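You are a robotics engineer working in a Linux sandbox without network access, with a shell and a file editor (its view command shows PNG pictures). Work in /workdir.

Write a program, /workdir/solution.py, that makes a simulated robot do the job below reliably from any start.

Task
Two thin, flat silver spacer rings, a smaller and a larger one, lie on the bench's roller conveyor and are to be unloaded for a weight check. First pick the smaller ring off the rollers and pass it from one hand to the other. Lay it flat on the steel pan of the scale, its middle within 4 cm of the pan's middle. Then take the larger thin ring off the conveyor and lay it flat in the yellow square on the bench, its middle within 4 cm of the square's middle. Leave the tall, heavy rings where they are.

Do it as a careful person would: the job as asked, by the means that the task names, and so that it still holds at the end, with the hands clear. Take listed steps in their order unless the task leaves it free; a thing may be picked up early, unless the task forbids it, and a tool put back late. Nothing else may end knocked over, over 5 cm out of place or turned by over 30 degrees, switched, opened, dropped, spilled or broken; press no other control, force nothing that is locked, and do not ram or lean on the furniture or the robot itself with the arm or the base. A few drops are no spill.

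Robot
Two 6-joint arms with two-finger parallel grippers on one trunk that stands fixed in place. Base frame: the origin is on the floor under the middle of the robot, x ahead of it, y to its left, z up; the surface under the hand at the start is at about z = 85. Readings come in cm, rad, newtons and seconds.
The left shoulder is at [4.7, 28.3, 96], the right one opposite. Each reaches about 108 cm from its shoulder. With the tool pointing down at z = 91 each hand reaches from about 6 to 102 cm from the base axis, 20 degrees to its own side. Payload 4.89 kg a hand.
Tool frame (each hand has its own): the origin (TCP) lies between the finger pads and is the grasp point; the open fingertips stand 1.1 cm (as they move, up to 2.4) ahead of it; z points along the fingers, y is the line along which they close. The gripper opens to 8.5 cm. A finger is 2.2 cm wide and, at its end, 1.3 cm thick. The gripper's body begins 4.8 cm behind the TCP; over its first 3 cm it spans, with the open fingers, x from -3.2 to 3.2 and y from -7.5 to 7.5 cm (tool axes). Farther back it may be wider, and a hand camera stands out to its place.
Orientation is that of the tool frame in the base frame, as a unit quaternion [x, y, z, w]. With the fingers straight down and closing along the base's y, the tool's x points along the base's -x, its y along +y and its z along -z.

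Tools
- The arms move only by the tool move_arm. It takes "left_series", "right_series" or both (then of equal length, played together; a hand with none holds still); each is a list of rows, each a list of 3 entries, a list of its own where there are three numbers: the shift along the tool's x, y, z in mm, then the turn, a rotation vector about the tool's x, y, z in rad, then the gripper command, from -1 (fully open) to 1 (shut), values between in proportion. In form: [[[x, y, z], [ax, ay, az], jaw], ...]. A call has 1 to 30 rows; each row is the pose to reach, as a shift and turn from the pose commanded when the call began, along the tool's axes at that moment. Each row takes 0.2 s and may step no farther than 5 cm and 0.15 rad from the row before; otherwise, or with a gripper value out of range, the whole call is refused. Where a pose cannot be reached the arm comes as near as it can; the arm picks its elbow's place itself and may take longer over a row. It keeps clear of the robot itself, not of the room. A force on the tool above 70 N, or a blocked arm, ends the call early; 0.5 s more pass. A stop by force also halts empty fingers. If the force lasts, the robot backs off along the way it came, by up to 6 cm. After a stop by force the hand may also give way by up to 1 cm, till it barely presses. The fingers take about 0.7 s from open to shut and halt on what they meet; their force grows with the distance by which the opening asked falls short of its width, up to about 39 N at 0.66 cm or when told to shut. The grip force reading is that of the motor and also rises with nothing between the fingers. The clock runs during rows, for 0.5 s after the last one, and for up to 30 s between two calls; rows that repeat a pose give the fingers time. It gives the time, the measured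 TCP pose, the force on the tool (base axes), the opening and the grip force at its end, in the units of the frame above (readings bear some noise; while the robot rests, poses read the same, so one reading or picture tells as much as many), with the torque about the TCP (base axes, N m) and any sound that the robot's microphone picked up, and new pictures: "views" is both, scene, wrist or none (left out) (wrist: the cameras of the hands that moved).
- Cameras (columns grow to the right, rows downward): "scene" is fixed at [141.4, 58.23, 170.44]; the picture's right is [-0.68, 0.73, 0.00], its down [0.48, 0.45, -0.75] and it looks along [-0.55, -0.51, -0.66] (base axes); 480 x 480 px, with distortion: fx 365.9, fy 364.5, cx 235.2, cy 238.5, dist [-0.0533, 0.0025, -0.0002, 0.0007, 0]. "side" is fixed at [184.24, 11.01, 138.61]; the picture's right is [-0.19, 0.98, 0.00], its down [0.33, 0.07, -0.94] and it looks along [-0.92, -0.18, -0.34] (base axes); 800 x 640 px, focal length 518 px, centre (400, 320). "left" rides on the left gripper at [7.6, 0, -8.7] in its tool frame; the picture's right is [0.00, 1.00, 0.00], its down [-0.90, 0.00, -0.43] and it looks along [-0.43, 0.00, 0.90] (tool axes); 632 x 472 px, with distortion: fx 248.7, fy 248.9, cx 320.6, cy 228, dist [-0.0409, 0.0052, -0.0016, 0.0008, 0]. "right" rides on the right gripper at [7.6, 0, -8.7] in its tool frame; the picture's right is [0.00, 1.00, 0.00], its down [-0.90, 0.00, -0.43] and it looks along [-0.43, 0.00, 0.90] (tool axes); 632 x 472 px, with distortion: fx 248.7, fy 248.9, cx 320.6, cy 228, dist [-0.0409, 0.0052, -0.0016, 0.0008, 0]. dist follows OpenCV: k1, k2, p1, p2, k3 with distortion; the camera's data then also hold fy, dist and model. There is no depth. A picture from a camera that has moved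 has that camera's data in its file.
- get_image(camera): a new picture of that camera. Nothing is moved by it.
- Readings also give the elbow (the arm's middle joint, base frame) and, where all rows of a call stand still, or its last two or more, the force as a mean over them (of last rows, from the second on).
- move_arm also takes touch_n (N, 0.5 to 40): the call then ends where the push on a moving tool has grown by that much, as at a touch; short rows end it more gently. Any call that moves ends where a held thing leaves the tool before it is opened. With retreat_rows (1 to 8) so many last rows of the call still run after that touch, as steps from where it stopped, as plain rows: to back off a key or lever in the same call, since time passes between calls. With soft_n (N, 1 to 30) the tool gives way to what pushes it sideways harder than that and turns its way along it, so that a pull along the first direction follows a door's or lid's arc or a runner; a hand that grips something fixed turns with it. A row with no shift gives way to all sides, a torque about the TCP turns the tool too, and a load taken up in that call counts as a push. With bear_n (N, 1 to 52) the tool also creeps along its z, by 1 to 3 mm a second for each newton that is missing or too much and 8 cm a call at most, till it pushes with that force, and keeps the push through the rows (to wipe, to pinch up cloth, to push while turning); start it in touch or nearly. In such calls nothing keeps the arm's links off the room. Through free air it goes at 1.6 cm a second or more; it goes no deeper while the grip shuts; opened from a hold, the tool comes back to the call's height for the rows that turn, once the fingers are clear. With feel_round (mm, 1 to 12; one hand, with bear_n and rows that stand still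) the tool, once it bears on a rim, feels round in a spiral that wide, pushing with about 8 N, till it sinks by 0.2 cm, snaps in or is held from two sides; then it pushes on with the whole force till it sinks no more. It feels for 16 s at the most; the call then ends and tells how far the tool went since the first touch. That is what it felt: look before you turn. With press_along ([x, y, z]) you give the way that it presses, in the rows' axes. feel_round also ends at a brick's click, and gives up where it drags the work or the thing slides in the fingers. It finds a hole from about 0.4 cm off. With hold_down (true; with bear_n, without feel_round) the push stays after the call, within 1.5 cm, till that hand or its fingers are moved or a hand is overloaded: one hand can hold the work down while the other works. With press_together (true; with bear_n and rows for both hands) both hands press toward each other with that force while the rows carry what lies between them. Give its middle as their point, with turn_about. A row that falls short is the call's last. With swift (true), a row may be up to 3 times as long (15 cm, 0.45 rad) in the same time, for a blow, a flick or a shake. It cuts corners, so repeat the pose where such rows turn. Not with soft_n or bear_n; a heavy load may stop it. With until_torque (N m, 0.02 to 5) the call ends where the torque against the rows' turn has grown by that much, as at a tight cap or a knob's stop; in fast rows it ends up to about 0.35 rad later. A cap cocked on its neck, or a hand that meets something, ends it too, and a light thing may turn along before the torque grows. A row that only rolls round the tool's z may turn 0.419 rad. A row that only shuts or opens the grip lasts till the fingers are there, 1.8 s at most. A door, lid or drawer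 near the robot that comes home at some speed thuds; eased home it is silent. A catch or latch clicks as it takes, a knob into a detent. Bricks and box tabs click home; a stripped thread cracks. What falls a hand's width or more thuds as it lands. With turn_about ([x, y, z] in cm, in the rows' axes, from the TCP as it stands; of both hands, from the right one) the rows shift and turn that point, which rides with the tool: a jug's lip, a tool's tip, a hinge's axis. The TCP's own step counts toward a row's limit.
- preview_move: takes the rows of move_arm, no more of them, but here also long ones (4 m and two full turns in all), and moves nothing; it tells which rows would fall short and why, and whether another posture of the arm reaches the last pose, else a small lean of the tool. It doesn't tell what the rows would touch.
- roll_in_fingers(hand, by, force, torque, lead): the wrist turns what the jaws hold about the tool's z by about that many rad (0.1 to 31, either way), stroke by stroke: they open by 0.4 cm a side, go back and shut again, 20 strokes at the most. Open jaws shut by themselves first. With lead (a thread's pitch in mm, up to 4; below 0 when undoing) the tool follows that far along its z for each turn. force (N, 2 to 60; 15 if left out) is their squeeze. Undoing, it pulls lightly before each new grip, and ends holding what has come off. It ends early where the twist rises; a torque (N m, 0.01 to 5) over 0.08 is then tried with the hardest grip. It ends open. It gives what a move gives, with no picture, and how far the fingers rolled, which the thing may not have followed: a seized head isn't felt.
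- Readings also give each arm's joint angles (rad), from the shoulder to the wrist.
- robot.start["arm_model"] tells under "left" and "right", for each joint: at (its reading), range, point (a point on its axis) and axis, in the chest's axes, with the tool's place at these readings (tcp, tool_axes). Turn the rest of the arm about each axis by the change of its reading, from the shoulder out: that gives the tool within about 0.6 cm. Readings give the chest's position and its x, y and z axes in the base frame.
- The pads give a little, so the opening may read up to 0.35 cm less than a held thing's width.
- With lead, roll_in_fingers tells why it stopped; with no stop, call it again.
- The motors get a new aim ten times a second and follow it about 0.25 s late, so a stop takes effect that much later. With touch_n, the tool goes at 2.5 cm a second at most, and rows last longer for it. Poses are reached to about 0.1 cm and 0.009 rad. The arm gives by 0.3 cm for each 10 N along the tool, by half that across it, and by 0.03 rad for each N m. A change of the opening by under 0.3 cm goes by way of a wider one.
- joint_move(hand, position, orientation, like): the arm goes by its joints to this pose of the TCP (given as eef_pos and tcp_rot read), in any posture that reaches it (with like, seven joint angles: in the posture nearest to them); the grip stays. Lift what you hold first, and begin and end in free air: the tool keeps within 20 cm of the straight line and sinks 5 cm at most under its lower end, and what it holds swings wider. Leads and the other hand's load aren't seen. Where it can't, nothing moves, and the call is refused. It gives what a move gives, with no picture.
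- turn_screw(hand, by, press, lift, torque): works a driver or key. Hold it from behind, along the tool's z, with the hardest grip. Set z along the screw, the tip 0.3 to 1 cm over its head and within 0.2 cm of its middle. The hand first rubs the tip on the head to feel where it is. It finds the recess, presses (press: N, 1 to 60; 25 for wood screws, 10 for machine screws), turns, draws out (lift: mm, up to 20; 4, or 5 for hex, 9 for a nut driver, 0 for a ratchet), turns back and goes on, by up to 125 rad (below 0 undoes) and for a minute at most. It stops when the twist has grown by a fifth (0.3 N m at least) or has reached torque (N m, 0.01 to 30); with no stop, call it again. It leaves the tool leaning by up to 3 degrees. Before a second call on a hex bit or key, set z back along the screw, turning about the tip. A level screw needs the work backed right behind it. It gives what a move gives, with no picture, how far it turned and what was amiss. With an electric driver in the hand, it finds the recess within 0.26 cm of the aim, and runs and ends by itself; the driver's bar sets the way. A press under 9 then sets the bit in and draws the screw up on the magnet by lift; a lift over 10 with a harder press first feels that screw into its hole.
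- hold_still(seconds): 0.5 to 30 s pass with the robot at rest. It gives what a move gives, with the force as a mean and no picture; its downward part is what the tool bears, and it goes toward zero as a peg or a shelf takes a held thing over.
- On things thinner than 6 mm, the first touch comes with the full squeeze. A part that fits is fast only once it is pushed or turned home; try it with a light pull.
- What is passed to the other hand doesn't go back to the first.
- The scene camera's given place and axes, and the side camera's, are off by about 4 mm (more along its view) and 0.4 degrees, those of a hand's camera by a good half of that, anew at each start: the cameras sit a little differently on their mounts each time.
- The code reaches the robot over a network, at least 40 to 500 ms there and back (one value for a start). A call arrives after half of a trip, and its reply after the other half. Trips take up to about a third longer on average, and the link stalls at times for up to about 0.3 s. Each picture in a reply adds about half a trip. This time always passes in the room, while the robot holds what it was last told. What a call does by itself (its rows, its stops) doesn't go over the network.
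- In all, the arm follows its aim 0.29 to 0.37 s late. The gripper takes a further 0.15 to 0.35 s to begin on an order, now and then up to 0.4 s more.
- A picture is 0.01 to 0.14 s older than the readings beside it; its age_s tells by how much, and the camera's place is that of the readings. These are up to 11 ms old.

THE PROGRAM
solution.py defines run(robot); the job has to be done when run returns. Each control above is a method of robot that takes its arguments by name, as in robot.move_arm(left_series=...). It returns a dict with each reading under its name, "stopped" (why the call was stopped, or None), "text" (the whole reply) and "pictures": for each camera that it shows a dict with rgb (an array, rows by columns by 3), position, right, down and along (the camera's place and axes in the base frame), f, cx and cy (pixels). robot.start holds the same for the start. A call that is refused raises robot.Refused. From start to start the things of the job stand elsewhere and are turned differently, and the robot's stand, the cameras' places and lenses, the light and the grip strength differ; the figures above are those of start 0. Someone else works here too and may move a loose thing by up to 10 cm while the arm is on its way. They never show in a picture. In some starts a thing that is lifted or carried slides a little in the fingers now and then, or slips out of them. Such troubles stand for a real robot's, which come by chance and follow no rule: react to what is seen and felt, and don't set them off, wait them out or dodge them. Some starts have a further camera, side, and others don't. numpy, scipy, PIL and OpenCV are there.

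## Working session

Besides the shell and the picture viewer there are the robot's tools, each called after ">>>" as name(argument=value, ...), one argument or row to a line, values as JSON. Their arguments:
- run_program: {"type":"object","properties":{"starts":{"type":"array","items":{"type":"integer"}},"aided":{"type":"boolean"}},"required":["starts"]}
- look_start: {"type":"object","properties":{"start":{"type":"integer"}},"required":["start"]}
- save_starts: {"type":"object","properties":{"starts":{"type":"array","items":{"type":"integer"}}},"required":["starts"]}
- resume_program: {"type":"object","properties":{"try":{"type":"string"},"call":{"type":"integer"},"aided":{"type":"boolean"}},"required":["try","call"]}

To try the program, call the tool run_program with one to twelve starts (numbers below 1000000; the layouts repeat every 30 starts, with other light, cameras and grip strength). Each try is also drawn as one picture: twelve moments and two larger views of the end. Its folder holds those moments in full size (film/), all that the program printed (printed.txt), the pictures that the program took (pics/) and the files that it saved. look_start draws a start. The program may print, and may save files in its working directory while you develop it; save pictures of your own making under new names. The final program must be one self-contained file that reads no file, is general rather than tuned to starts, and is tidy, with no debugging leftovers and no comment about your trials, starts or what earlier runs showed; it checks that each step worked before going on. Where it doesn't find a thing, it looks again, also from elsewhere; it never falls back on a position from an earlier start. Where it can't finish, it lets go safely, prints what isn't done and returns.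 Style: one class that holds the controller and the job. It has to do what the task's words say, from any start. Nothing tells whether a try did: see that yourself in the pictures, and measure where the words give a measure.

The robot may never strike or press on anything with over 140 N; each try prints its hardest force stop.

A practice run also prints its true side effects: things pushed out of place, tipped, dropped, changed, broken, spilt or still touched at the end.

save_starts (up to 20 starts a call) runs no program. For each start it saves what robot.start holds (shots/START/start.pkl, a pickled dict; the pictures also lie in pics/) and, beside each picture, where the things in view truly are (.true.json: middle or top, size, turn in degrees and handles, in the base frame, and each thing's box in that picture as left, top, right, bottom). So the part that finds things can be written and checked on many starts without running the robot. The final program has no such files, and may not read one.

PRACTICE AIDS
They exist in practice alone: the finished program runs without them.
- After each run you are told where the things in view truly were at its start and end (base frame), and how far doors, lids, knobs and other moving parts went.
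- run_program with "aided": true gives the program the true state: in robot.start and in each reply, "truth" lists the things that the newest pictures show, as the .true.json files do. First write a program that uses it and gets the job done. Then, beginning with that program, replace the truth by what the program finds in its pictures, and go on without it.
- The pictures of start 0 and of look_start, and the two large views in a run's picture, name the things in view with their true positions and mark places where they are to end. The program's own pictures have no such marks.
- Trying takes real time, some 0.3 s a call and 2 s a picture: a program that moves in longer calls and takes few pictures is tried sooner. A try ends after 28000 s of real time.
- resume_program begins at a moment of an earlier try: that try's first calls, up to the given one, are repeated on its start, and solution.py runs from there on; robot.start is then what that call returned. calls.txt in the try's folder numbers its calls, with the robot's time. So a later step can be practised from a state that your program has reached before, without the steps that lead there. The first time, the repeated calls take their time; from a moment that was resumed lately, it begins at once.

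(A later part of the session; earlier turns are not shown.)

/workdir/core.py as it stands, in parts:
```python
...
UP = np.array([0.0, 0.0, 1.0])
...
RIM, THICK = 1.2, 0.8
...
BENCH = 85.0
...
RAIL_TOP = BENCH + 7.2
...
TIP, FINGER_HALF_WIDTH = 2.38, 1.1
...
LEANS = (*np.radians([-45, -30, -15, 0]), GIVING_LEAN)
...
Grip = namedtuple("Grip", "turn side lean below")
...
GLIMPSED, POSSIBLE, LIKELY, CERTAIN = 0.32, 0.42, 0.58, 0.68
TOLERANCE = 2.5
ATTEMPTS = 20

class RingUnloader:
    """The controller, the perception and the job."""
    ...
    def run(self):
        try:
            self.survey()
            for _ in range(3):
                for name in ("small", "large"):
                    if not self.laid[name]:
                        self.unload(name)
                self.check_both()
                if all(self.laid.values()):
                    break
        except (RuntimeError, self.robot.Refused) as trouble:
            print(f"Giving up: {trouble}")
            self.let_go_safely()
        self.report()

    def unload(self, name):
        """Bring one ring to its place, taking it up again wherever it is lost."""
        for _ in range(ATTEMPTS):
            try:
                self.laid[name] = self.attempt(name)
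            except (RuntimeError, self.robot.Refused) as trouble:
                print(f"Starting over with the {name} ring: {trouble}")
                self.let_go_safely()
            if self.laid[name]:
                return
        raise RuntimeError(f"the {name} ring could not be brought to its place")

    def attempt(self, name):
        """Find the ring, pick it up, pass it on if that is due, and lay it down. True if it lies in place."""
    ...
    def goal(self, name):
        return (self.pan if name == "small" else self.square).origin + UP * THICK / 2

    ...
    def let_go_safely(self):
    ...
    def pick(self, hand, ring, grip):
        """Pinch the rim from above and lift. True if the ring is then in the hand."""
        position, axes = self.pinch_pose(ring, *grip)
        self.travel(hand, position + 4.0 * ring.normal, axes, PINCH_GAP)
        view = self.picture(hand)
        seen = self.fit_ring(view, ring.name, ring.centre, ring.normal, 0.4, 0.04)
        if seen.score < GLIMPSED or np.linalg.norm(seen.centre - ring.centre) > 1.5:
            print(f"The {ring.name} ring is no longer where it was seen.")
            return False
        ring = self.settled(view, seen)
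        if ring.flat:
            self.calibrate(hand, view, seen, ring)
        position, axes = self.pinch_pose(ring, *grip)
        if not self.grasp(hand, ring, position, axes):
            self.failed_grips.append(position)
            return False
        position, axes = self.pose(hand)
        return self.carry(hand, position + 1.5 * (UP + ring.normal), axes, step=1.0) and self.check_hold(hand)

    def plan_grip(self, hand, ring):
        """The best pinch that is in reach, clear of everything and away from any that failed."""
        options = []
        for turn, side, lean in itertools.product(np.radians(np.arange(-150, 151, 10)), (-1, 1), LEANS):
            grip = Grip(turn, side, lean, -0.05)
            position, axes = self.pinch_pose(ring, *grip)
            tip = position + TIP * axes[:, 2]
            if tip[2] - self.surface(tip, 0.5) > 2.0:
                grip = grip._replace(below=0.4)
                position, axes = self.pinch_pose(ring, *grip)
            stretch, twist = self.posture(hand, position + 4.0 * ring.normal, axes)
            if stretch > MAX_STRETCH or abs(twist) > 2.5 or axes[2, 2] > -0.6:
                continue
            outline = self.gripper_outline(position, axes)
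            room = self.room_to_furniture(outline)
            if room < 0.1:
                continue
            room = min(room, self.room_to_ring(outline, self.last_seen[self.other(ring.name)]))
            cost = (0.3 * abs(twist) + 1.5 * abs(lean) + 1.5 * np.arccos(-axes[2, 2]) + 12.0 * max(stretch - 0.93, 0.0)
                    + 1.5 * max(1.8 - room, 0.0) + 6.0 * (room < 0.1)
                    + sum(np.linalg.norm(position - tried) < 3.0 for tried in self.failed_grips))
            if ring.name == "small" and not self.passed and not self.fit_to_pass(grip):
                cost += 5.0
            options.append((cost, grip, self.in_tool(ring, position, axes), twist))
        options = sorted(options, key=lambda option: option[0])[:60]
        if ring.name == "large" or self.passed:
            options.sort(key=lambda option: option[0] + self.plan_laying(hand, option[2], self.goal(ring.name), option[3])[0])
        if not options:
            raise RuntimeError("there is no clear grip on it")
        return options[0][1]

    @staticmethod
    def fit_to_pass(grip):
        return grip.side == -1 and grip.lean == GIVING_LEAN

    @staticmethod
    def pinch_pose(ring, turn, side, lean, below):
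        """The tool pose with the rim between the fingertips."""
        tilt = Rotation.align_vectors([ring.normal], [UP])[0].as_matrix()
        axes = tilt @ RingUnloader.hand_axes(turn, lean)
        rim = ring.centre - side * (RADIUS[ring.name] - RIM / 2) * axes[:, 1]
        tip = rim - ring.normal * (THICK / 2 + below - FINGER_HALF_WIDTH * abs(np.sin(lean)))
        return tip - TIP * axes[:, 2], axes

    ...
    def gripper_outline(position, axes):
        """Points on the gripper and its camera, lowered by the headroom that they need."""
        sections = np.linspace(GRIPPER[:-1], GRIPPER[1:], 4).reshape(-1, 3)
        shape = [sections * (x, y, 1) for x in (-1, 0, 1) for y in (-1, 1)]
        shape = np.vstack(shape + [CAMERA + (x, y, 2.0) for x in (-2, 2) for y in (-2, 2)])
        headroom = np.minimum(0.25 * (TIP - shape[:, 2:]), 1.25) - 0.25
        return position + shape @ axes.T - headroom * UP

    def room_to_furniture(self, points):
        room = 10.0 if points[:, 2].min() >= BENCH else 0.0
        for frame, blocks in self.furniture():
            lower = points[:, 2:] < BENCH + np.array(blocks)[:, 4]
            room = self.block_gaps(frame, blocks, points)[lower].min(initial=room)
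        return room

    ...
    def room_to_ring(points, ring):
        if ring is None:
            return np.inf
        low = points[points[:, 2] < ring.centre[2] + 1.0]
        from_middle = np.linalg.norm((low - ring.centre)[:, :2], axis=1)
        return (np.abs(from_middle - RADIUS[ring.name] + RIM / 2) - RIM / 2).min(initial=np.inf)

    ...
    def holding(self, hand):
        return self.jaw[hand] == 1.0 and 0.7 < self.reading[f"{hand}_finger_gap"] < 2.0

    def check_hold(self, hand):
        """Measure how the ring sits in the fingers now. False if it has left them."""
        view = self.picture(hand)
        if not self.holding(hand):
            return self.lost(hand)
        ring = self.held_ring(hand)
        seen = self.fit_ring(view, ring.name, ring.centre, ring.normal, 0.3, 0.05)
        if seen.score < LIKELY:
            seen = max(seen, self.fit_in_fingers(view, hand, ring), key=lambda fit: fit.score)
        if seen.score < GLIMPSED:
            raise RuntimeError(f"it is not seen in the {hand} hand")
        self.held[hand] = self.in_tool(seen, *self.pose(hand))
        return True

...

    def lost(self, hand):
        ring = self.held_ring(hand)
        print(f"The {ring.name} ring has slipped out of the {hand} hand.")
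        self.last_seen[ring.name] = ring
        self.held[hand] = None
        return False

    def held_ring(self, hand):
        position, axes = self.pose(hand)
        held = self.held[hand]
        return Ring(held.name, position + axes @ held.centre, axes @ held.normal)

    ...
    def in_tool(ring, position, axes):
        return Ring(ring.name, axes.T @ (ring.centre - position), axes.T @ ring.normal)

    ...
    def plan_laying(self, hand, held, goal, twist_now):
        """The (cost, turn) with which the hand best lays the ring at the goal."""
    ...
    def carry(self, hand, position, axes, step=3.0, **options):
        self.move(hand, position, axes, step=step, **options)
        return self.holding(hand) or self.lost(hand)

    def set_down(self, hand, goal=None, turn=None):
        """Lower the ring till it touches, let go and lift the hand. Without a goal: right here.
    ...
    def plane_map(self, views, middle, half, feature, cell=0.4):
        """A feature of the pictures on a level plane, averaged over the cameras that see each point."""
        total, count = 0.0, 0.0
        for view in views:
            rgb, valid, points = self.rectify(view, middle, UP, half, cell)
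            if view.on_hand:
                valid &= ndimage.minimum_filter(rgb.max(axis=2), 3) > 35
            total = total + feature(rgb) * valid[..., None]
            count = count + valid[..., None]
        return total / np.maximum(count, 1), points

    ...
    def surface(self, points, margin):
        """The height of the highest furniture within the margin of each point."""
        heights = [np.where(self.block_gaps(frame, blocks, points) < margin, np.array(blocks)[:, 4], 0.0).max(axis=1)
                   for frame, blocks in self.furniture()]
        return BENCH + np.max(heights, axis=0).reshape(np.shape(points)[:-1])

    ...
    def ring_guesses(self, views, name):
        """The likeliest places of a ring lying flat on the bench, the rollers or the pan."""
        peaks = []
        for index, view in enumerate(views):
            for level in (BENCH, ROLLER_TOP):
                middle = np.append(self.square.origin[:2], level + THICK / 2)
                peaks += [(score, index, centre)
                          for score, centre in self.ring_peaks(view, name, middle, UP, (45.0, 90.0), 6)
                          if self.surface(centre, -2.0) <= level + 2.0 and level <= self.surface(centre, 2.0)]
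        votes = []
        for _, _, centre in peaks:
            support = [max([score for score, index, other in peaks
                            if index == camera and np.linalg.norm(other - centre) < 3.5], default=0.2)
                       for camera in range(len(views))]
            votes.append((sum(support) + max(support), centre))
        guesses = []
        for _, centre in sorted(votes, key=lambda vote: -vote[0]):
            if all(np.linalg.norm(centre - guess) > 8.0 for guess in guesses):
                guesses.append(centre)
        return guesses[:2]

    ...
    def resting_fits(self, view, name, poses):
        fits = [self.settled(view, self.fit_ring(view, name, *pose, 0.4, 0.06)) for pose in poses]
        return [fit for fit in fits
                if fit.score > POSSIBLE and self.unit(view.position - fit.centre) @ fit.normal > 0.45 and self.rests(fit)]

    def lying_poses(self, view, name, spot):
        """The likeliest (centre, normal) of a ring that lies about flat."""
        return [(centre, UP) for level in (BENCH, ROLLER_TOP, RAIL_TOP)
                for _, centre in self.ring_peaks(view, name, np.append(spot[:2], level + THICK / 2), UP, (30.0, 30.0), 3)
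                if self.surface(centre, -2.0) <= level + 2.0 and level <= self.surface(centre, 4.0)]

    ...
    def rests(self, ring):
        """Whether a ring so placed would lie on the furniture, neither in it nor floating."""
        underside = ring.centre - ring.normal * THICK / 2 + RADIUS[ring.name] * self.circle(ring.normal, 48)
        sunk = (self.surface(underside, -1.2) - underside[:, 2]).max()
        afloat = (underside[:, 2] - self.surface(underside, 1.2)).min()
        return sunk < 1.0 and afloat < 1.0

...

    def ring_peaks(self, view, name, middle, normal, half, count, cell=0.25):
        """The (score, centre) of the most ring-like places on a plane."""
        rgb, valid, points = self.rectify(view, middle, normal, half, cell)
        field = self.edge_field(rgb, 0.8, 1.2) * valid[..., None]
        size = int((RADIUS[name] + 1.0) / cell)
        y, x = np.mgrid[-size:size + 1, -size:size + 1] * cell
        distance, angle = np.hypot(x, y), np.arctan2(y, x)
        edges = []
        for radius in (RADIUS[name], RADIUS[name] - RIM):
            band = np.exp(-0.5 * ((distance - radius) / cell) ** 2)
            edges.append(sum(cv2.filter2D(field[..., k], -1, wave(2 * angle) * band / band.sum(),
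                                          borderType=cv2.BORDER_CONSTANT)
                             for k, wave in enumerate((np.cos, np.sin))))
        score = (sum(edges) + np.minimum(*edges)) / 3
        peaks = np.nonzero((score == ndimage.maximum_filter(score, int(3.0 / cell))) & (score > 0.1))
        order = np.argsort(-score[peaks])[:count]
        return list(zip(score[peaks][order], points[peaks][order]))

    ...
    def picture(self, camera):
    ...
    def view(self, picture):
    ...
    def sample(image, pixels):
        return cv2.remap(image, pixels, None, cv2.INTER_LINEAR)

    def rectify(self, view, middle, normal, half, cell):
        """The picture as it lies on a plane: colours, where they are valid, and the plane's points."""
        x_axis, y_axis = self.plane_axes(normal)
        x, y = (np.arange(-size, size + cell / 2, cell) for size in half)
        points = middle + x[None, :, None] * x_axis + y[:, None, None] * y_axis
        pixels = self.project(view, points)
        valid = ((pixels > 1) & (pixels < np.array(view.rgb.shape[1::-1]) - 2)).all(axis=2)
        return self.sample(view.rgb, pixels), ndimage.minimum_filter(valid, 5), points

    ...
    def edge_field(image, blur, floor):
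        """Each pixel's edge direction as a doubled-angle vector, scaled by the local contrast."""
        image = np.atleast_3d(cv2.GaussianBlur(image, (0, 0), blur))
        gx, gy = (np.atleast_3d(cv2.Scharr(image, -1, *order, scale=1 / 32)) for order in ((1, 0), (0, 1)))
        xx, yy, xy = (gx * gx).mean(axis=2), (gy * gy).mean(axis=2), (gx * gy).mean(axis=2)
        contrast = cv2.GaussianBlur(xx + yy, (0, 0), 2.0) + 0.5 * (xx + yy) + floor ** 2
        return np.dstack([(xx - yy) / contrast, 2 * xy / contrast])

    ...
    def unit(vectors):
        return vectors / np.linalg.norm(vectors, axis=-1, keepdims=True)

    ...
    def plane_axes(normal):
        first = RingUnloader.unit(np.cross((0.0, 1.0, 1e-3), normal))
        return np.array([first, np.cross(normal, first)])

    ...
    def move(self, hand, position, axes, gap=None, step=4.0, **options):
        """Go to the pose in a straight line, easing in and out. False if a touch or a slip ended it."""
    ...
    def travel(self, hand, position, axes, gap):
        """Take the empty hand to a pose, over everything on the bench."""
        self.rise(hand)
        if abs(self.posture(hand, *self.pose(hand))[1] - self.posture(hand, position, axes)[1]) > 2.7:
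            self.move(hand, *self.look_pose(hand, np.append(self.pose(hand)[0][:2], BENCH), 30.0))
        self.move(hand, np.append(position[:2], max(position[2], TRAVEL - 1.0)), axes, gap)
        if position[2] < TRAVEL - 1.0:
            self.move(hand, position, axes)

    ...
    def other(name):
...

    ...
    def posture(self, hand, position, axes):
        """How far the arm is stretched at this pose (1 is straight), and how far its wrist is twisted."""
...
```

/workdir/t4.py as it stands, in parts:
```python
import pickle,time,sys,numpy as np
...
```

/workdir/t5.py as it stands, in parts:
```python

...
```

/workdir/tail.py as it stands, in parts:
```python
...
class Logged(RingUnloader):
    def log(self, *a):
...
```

```bash
cd /workdir && python3 - <<'E'
s=open('core.py').read()
def rep(a,b):
    global s
    assert s.count(a)==1,(s.count(a),a)
    s=s.replace(a,b)
rep('''        for _ in range(ATTEMPTS):
            try:
                self.laid[name] = self.attempt(name)
            except (RuntimeError, self.robot.Refused) as trouble:
                print(f"Starting over with the {name} ring: {trouble}")
                self.let_go_safely()
            if self.laid[name]:
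                return
        raise RuntimeError(f"the {name} ring could not be brought to its place")
''','''        attempts = faults = 0
        while not self.laid[name]:
            if attempts == MAX_ATTEMPTS or faults == MAX_FAULTS:
                raise RuntimeError(f"the {name} ring could not be brought to its place")
            attempts += 1
            try:
                self.laid[name] = self.attempt(name)
            except (RuntimeError, self.robot.Refused) as fault:
                print(f"Starting over with the {name} ring: {fault}")
                faults += 1
                self.let_go_safely()
''')
rep('''                for name in ("small", "large"):
                    if not self.laid[name]:
                        self.unload(name)
''','''                self.unload("small")
                self.unload("large")
''')
rep("ATTEMPTS = 20","MAX_ATTEMPTS, MAX_FAULTS = 30, 6")
s=s.replace("as trouble:","as fault:").replace("{trouble}","{fault}")
open('core.py','w').write(s)
E
awk 'length>125{print FILENAME": "FNR": "length}' core.py; python3 -m pyflakes core.py 2>&1 | head; sed -n 1,175p core.py
```

```text
core.py: 219: 126
core.py: 663: 127
python3.13: No module named pyflakes
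"""Unload two spacer rings from a roller conveyor.

The small ring is pinched at its rim by the left hand, passed level to the right
hand and laid on the scale; the large ring is laid in the yellow square.
Lengths are in cm and angles in rad, in the base frame unless said otherwise.
"""
import itertools
from collections import namedtuple
from types import SimpleNamespace

import cv2
import numpy as np
from scipy import ndimage
from scipy.spatial.transform import Rotation

UP = np.array([0.0, 0.0, 1.0])

# The rings: outer radius, width of the rim, thickness.
RADIUS = {"small": 6.0, "large": 7.2}
RIM, THICK = 1.2, 0.8

# The furniture's dimensions; where it stands is found in the pictures.
BENCH = 85.0
PAN_TOP = ROLLER_TOP = BENCH + 6.0
RAIL_TOP = BENCH + 7.2
BUTTON_TOP, BUTTON_PITCH = BENCH + 7.1, 5.5
SQUARE_SIDE, PAN_SIDE = 33.0, 32.0
# Blocks (x from, x to, y from, y to, height over the bench). The conveyor's are
# measured from its green button, with x along the rollers and y along the track.
CONVEYOR_BLOCKS = (
    (-3.0, 36.0, -3.0, 6.0, 6.0),       # control box
    (-1.5, 7.0, -1.5, 1.5, 7.5),        # start and stop buttons
    (10.0, 24.0, -2.5, 2.5, 9.0),       # switches
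    (28.5, 33.5, -2.0, 3.5, 11.0),      # emergency stop
    (-0.5, 36.5, 6.0, 8.6, 8.5),        # end plate
    (-0.5, 36.5, 6.0, 170.0, 6.0),      # rollers
    (-0.5, 1.7, 6.0, 170.0, 7.2),       # near rail
    (34.3, 36.5, 6.0, 170.0, 7.2),      # far rail
    (-0.5, 1.7, 12.0, 15.0, 10.3),      # reflector
    (34.3, 37.5, 12.0, 15.5, 10.3),     # light barrier
)
SCALE_BLOCKS = (
    (-16.0, 16.0, -16.0, 16.0, 6.0),    # pan
    (-21.5, -16.0, -10.5, 10.5, 4.5),   # display
)

# The gripper.
FULL_GAP, PINCH_GAP = 8.5, 3.6
TIP, FINGER_HALF_WIDTH = 2.38, 1.1
CAMERA = np.array([7.6, 0.0, -8.7])
# Its cross-sections when opened to PINCH_GAP: half sizes along the tool's x and y, and z.
GRIPPER = np.array([(1.1, 1.8, TIP), (1.1, 3.1, TIP), (1.1, 3.3, 0.0), (1.4, 4.8, -2.0), (1.5, 7.5, -4.8),
                    (3.2, 3.5, -4.8), (4.0, 4.0, -12.0), (5.0, 5.0, -24.0)])
# The two hands lean opposite ways along the rim, so that they clear each other.
GIVING_LEAN, LEAN_APART = np.radians(15), np.radians(27)
LEANS = (*np.radians([-45, -30, -15, 0]), GIVING_LEAN)
# A pinch of the rim: the hand is turned about the ring's axis, has the ring's middle to one side
# along its y and leans along the rim; its lowest corner is so far below the ring's underside.
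Grip = namedtuple("Grip", "turn side lean below")
Ring = namedtuple("Ring", "name centre normal score flat", defaults=(0.0, False))

CARRY_LOW, TRAVEL = BENCH + 6.0, BENCH + 18.0
MAX_STRETCH = 0.985
# How well an outline matches the picture; the lowest grade is for a ring that the fingers partly hide.
GLIMPSED, POSSIBLE, LIKELY, CERTAIN = 0.32, 0.42, 0.58, 0.68
TOLERANCE = 2.5
MAX_ATTEMPTS, MAX_FAULTS = 30, 6


class RingUnloader:
    """The controller, the perception and the job."""

    def __init__(self, robot):
        self.robot = robot
        self.reading = robot.start
        self.arms = {hand: self.measure_arm(robot.start, hand) for hand in ("left", "right")}
        self.fixed_cameras = [name for name in ("scene", "side") if name in robot.start["pictures"]]
        self.jaw = {"left": -1.0, "right": -1.0}
        self.held = {"left": None, "right": None}
        self.camera_shift = {}
        self.last_seen = {"small": None, "large": None}
        self.failed_grips = []
        self.square = self.pan = self.conveyor = None
        self.passed = False
        self.laid = {"small": False, "large": False}

    # ------------------------------------------------------------------ the job

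    def run(self):
        try:
            self.survey()
            for _ in range(3):
                self.unload("small")
                self.unload("large")
                self.check_both()
                if all(self.laid.values()):
                    break
        except (RuntimeError, self.robot.Refused) as fault:
            print(f"Giving up: {fault}")
            self.let_go_safely()
        self.report()

    def unload(self, name):
        """Bring one ring to its place, taking it up again wherever it is lost."""
        attempts = faults = 0
        while not self.laid[name]:
            if attempts == MAX_ATTEMPTS or faults == MAX_FAULTS:
                raise RuntimeError(f"the {name} ring could not be brought to its place")
            attempts += 1
            try:
                self.laid[name] = self.attempt(name)
            except (RuntimeError, self.robot.Refused) as fault:
                print(f"Starting over with the {name} ring: {fault}")
                faults += 1
                self.let_go_safely()

    def attempt(self, name):
        """Find the ring, pick it up, pass it on if that is due, and lay it down. True if it lies in place."""
        hand = self.hand_for(name)
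        self.park(self.other(hand))
        ring = self.find_ring(hand, name)
        grip = self.plan_grip(hand, ring)
        if not self.pick(hand, ring, grip):
            return False
        if name == "small" and not self.passed:
            if not self.fit_to_pass(grip):
                self.lay(hand, self.meeting_place())
                return False
            if not self.hand_over():
                return False
            hand = "right"
        if not self.lay(hand, self.goal(name)):
            return False
        return self.in_place(self.inspect(hand, name, self.goal(name)))

    def hand_for(self, name):
        """The small ring is the left hand's until it is passed; the large ring is the nearer hand's."""
        if name == "small":
            return "right" if self.passed else "left"
        ring = self.last_seen[name]
        return "right" if ring is not None and ring.centre[1] < self.square.origin[1] + 5.0 else "left"

    def goal(self, name):
        return (self.pan if name == "small" else self.square).origin + UP * THICK / 2

    def in_place(self, ring):
        return ring is not None and ring.flat and np.linalg.norm(ring.centre - self.goal(ring.name)) < TOLERANCE

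    def check_both(self):
        """With the hands clear, see that each ring still lies where it was laid."""
        self.park("left")
        for name in ("large", "small"):
            self.laid[name] = self.in_place(self.inspect("right", name, self.goal(name)))
        self.park("right")

    def report(self):
        missing = [text for text, done in (
            ("passing the small ring between the hands", self.passed),
            ("laying the small ring on the pan", self.laid["small"]),
            ("laying the large ring in the square", self.laid["large"])) if not done]
        print("Not done: " + "; ".join(missing) if missing else "Both rings are in place.")

    def let_go_safely(self):
        for hand in self.held:
            try:
                if self.held[hand] and (self.holding(hand) or self.lost(hand)):
                    self.set_down(hand)
                self.rise(hand)
            except (RuntimeError, self.robot.Refused) as fault:
                print(f"The {hand} hand could not be cleared: {fault}")

    # --------------------------------------------------------------- picking up

    def pick(self, hand, ring, grip):
        """Pinch the rim from above and lift. True if the ring is then in the hand."""
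```

```bash
cd /workdir && python3 - <<'E'
s=open('core.py').read()
def rep(a,b):
    global s
    assert s.count(a)==1,(s.count(a),a)
    s=s.replace(a,b)
rep('''        for hand in self.held:
            try:
                if self.held[hand] and (self.holding(hand) or self.lost(hand)):
                    self.set_down(hand)
''','''        """Set down whatever is held, right where it is, and lift both hands."""
        for hand in self.held:
            try:
                if self.held[hand] is not None and self.still_holds(hand):
                    self.set_down(hand)
''')
rep('''        view = self.picture(hand)
        if not self.holding(hand):
            return self.lost(hand)
''','''        view = self.picture(hand)
        if not self.still_holds(hand):
            return False
''')
rep('''    def lost(self, hand):
        ring = self.held_ring(hand)
        print(f"The {ring.name} ring has slipped out of the {hand} hand.")
        self.last_seen[ring.name] = ring
        self.held[hand] = None
        return False

''','')
rep('''    def check_hold(self, hand):
''','''    def still_holds(self, hand):
        """Whether the ring is still between the fingers; if not, note where to look for it."""
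        if self.holding(hand):
            return True
        ring = self.held_ring(hand)
        print(f"The {ring.name} ring has slipped out of the {hand} hand.")
        self.last_seen[ring.name] = ring
        self.held[hand] = None
        return False

    def check_hold(self, hand):
''')
rep("        return self.holding(hand) or self.lost(hand)\n","        return self.still_holds(hand)\n")
open('core.py','w').write(s)
t=open('tail.py').read()
t=t.replace('''    def lost(self, hand):
        self.log('LOST', hand, self.held_ring(hand).centre); return super().lost(hand)''','''    def still_holds(self, hand):
        if not self.holding(hand): self.log('LOST', hand, self.held_ring(hand).centre)
        return super().still_holds(hand)''')
open('tail.py','w').write(t)
t=open('exp3.py').read().replace('return self.lost(hand)','return self.still_holds(hand)');open('exp3.py','w').write(t)
E
grep -n "lost(" core.py; awk 'length>120{print FNR": "$0}' core.py
```

```text
220:             options.sort(key=lambda option: option[0] + self.plan_laying(hand, option[2], self.goal(ring.name), option[3])[0])
390:             cost = 0.1 * abs(twist - twist_now) + 12.0 * max(stretch - 0.93, 0.0) + 100.0 * max(stretch - MAX_STRETCH, 0.0)
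550:             return SimpleNamespace(origin=points[peak], axes=Rotation.from_rotvec(yaw * UP).as_matrix(), score=score[peak])
652:                 if fit.score > POSSIBLE and self.unit(view.position - fit.centre) @ fit.normal > 0.45 and self.rests(fit)]
657:                 for _, centre in self.ring_peaks(view, name, np.append(spot[:2], level + THICK / 2), UP, (30.0, 30.0), 3)
667:         for away, tilt in itertools.product([*self.square.axes.T[:2], *-self.square.axes.T[:2]], np.radians(range(26, 80, 7))):
730:                 spread = 1.1 * ((elite - mean).T * weights) @ (elite - mean) + 0.15 * spread + 0.3 * np.outer(moved, moved)
752:             on_upper, on_lower = ((self.sample(view.edges, pixels) * direction).sum(axis=2) for pixels in (upper, lower))
798:             rgb=rgb, edges=self.edge_field(rgb, 0.8, 1.2), position=position, axes=axes, on_hand=on_hand, height_error=1.5,
```

```bash
cd /workdir && python3 - <<'E'
s=open('core.py').read()
def rep(a,b):
    global s
    assert s.count(a)==1,(s.count(a),a)
    s=s.replace(a,b)
a=s.index('    def plan_grip(self'); b=s.index('    @staticmethod\n    def fit_to_pass')
s=s[:a]+'''    def plan_grip(self, hand, ring):
        """The best pinch that is in reach, clear of everything and suits what comes next."""
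        options = []
        for turn, side, lean in itertools.product(np.radians(np.arange(-150, 151, 10)), (-1, 1), LEANS):
            grip = Grip(turn, side, lean, below=-0.05)
            position, axes = self.pinch_pose(ring, *grip)
            tip = position + TIP * axes[:, 2]
            if tip[2] - self.surface(tip, 0.5) > 2.0:
                grip = grip._replace(below=0.4)
            options.append((self.grip_cost(hand, ring, grip), grip))
        options = [option for option in sorted(options)[:60] if np.isfinite(option[0])]
        if not options:
            raise RuntimeError("there is no clear grip on it")
        if not self.due_to_pass(ring.name):
            options = [(cost + self.laying_cost(hand, ring, grip), grip) for cost, grip in options]
        return min(options)[1]

    def grip_cost(self, hand, ring, grip):
        """Low for an easy posture with room to spare, away from any pinch that failed; infinite if impossible."""
        position, axes = self.pinch_pose(ring, *grip)
        stretch, twist = self.posture(hand, position + 4.0 * ring.normal, axes)
        if stretch > MAX_STRETCH or abs(twist) > MAX_TWIST or axes[2, 2] > -0.6:
            return np.inf
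        outline = self.gripper_outline(position, axes)
        room = self.room_to_furniture(outline)
        if room < 0.1:
            return np.inf
        room = min(room, self.room_to_ring(outline, self.last_seen[self.other(ring.name)]))
        return (0.3 * abs(twist) + 1.5 * abs(grip.lean) + 1.5 * np.arccos(-axes[2, 2]) + self.stretch_cost(stretch)
                + 1.5 * max(1.8 - room, 0.0) + 6.0 * (room < 0.1)
                + 5.0 * (self.due_to_pass(ring.name) and not self.fit_to_pass(grip))
                + sum(np.linalg.norm(position - tried) < 3.0 for tried in self.failed_grips))

    def laying_cost(self, hand, ring, grip):
        position, axes = self.pinch_pose(ring, *grip)
        twist = self.posture(hand, position, axes)[1]
        return self.plan_laying(hand, self.in_tool(ring, position, axes), self.goal(ring.name), twist)[0]

    @staticmethod
    def stretch_cost(stretch):
        return 12.0 * max(stretch - 0.93, 0.0) + 100.0 * max(stretch - MAX_STRETCH, 0.0)

'''+s[b:]
rep('''        if name == "small" and not self.passed:
            if not self.fit''','''        if self.due_to_pass(name):
            if not self.fit''')
rep('''    def hand_for(self, name):
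''','''    def due_to_pass(self, name):
        return name == "small" and not self.passed

    def hand_for(self, name):
''')
rep('''            cost = 0.1 * abs(twist - twist_now) + 12.0 * max(stretch - 0.93, 0.0) + 100.0 * max(stretch - MAX_STRETCH, 0.0)
            options.append((cost + 10.0 * (abs(twist - twist_now) > 2.7 or abs(twist) > 2.5), turn))
''','''            awkward = abs(twist - twist_now) > MAX_ROLL or abs(twist) > MAX_TWIST
            options.append((0.1 * abs(twist - twist_now) + self.stretch_cost(stretch) + 10.0 * awkward, turn))
''')
rep("self.posture(hand, position, axes)[1]) > 2.7:","self.posture(hand, position, axes)[1]) > MAX_ROLL:")
rep('''CARRY_LOW, TRAVEL = BENCH + 6.0, BENCH + 18.0
MAX_STRETCH = 0.985
''','''# The heights of a carried ring and of a travelling hand.
CARRY_LOW, TRAVEL = BENCH + 6.0, BENCH + 18.0
# The arm's share of its full length, the wrist's twist, and its change in one move.
MAX_STRETCH, MAX_TWIST, MAX_ROLL = 0.985, 2.5, 2.7
''')
rep('''TOLERANCE = 2.5
''','''# How far from the middle of its place a ring may lie.
TOLERANCE = 2.5
''')
rep('''            return SimpleNamespace(origin=points[peak], axes=Rotation.from_rotvec(yaw * UP).as_matrix(), score=score[peak])
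''','''            axes = Rotation.from_rotvec(yaw * UP).as_matrix()
            return SimpleNamespace(origin=points[peak], axes=axes, score=score[peak])
''')
rep('''        return [fit for fit in fits
                if fit.score > POSSIBLE and self.unit(view.position - fit.centre) @ fit.normal > 0.45 and self.rests(fit)]
''','''        return [fit for fit in fits if fit.score > POSSIBLE and self.rests(fit)
                and self.unit(view.position - fit.centre) @ fit.normal > 0.45]
''')
rep('''        return [(centre, UP) for level in (BENCH, ROLLER_TOP, RAIL_TOP)
                for _, centre in self.ring_peaks(view, name, np.append(spot[:2], level + THICK / 2), UP, (30.0, 30.0), 3)
''','''        return [(centre, UP) for level in (BENCH, ROLLER_TOP, RAIL_TOP)
                for _, centre in self.ring_peaks(view, name, spot, level, (30.0, 30.0), 3)
''')
rep('''                middle = np.append(self.square.origin[:2], level + THICK / 2)
                peaks += [(score, index, centre)
                          for score, centre in self.ring_peaks(view, name, middle, UP, (45.0, 90.0), 6)
''','''                peaks += [(score, index, centre)
                          for score, centre in self.ring_peaks(view, name, self.square.origin, level, (45.0, 90.0), 6)
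''')
rep('''    def ring_peaks(self, view, name, middle, normal, half, count, cell=0.25):
        """The (score, centre) of the most ring-like places on a plane."""
        rgb, valid, points = self.rectify(view, middle, normal, half, cell)
''','''    def ring_peaks(self, view, name, middle, level, half, count, cell=0.25):
        """The (score, centre) of the places where a ring seems to lie flat on that level."""
        rgb, valid, points = self.rectify(view, np.append(middle[:2], level + THICK / 2), half, cell)
''')
rep("self.rectify(view, middle, UP, half, cell)","self.rectify(view, middle, half, cell)")
rep('''    def rectify(self, view, middle, normal, half, cell):
        """The picture as it lies on a plane: colours, where they are valid, and the plane's points."""
        x_axis, y_axis = self.plane_axes(normal)
        x, y = (np.arange(-size, size + cell / 2, cell) for size in half)
        points = middle + x[None, :, None] * x_axis + y[:, None, None] * y_axis
''','''    def rectify(self, view, middle, half, cell):
        """The picture as it lies on a level plane: colours, where they are valid, and the plane's points."""
        x, y = np.meshgrid(*(np.arange(-size, size + cell / 2, cell) for size in half))
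        points = middle + np.dstack([x, y, np.zeros_like(x)])
''')
rep('''        for away, tilt in itertools.product([*self.square.axes.T[:2], *-self.square.axes.T[:2]], np.radians(range(26, 80, 7))):
''','''        sides = self.square.axes.T[:2]
        for away, tilt in itertools.product([*sides, *-sides], np.radians(range(26, 80, 7))):
''')
rep('''                spread = 1.1 * ((elite - mean).T * weights) @ (elite - mean) + 0.15 * spread + 0.3 * np.outer(moved, moved)
''','''                scatter = ((elite - mean).T * weights) @ (elite - mean)
                spread = 1.1 * scatter + 0.15 * spread + 0.3 * np.outer(moved, moved)
''')
rep('''            on_upper, on_lower = ((self.sample(view.edges, pixels) * direction).sum(axis=2) for pixels in (upper, lower))
''','''            on_upper, on_lower = ((self.sample(view.edges, line) * direction).sum(axis=2) for line in (upper, lower))
''')
rep('''            rgb=rgb, edges=self.edge_field(rgb, 0.8, 1.2), position=position, axes=axes, on_hand=on_hand, height_error=1.5,
            focal=np.array([picture["f"], picture.get("fy", picture["f"])]),
''','''            rgb=rgb, edges=self.edge_field(rgb, 0.8, 1.2), position=position, axes=axes, on_hand=on_hand,
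            height_error=1.5, focal=np.array([picture["f"], picture.get("fy", picture["f"])]),
''')
open('core.py','w').write(s)
E
awk 'length>120{print FNR": "$0}' core.py; python3 - <<'E'
import sys;sys.path.insert(0,'/workdir')
import core,numpy as np
print(core.RingUnloader.plane_axes(core.UP))
E
python3 t4.py 30 33 | head -3; python3 t5.py runs/020_start4/data.pkl | cut -c1-150
cat > noside.py <<'E'

def run(robot):
    robot.start['pictures'].pop('side', None)
    J = Logged(robot); J.f = open('log.txt', 'w')
    assert J.fixed_cameras == ['scene']
    J.run()
E
cat core.py tail.py noside.py > solution.py; python3 -c "import solution"
```

```text
[[1. 0. 0.]
 [0. 1. 0.]]
30 | 0.58 e0.7 y-0; 0.31 e1.2 y-1; 58.10 e0.3 y-0 | 0.60 e0.2 y-0; 0.26 e0.5 y-1; 77.61 e0.3 y-0 2.6
31 | 0.39 e0.7 y0; 0.34 e0.3 y-0; 72.45 e0.2 y0 | 0.46 e1.1 y0; 0.26 e0.4 y-1; 72.69 e0.2 y0 2.7
32 | 0.53 e0.4 y-0; 0.48 e0.7 y0; 61.08 e0.2 y-0 | 0.50 e0.4 y-0; 0.54 e0.7 y0; 68.39 e0.2 y-0 2.6
0 small [61.5 36.4 89.3] 42 -> err [-0.36 -0.13 -0.06] tilt 42 s 0.85 (best 0.00) | other None 5.2s
1 small [ 79.7 -28.   88.7] 35 -> err [-0.05 -0.11 -0.14] tilt 35 s 0.87 (best 0.00) | other None 3.3s
2 small [ 80.7 -28.   88.7] 35 -> err [ 0.01 -0.14 -0.11] tilt 35 s 0.89 (best 0.00) | other None 3.2s
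3 large [60.8 47.7 89.4] 35 -> err [-0.3  -0.13  0.05] tilt 36 s 0.86 (best 0.00) | other None 4.3s
4 large [59.4 47.6 89. ] 31 -> err [-0.41 -0.14  0.04] tilt 32 s 0.83 (best 0.00) | other None 4.3s
```

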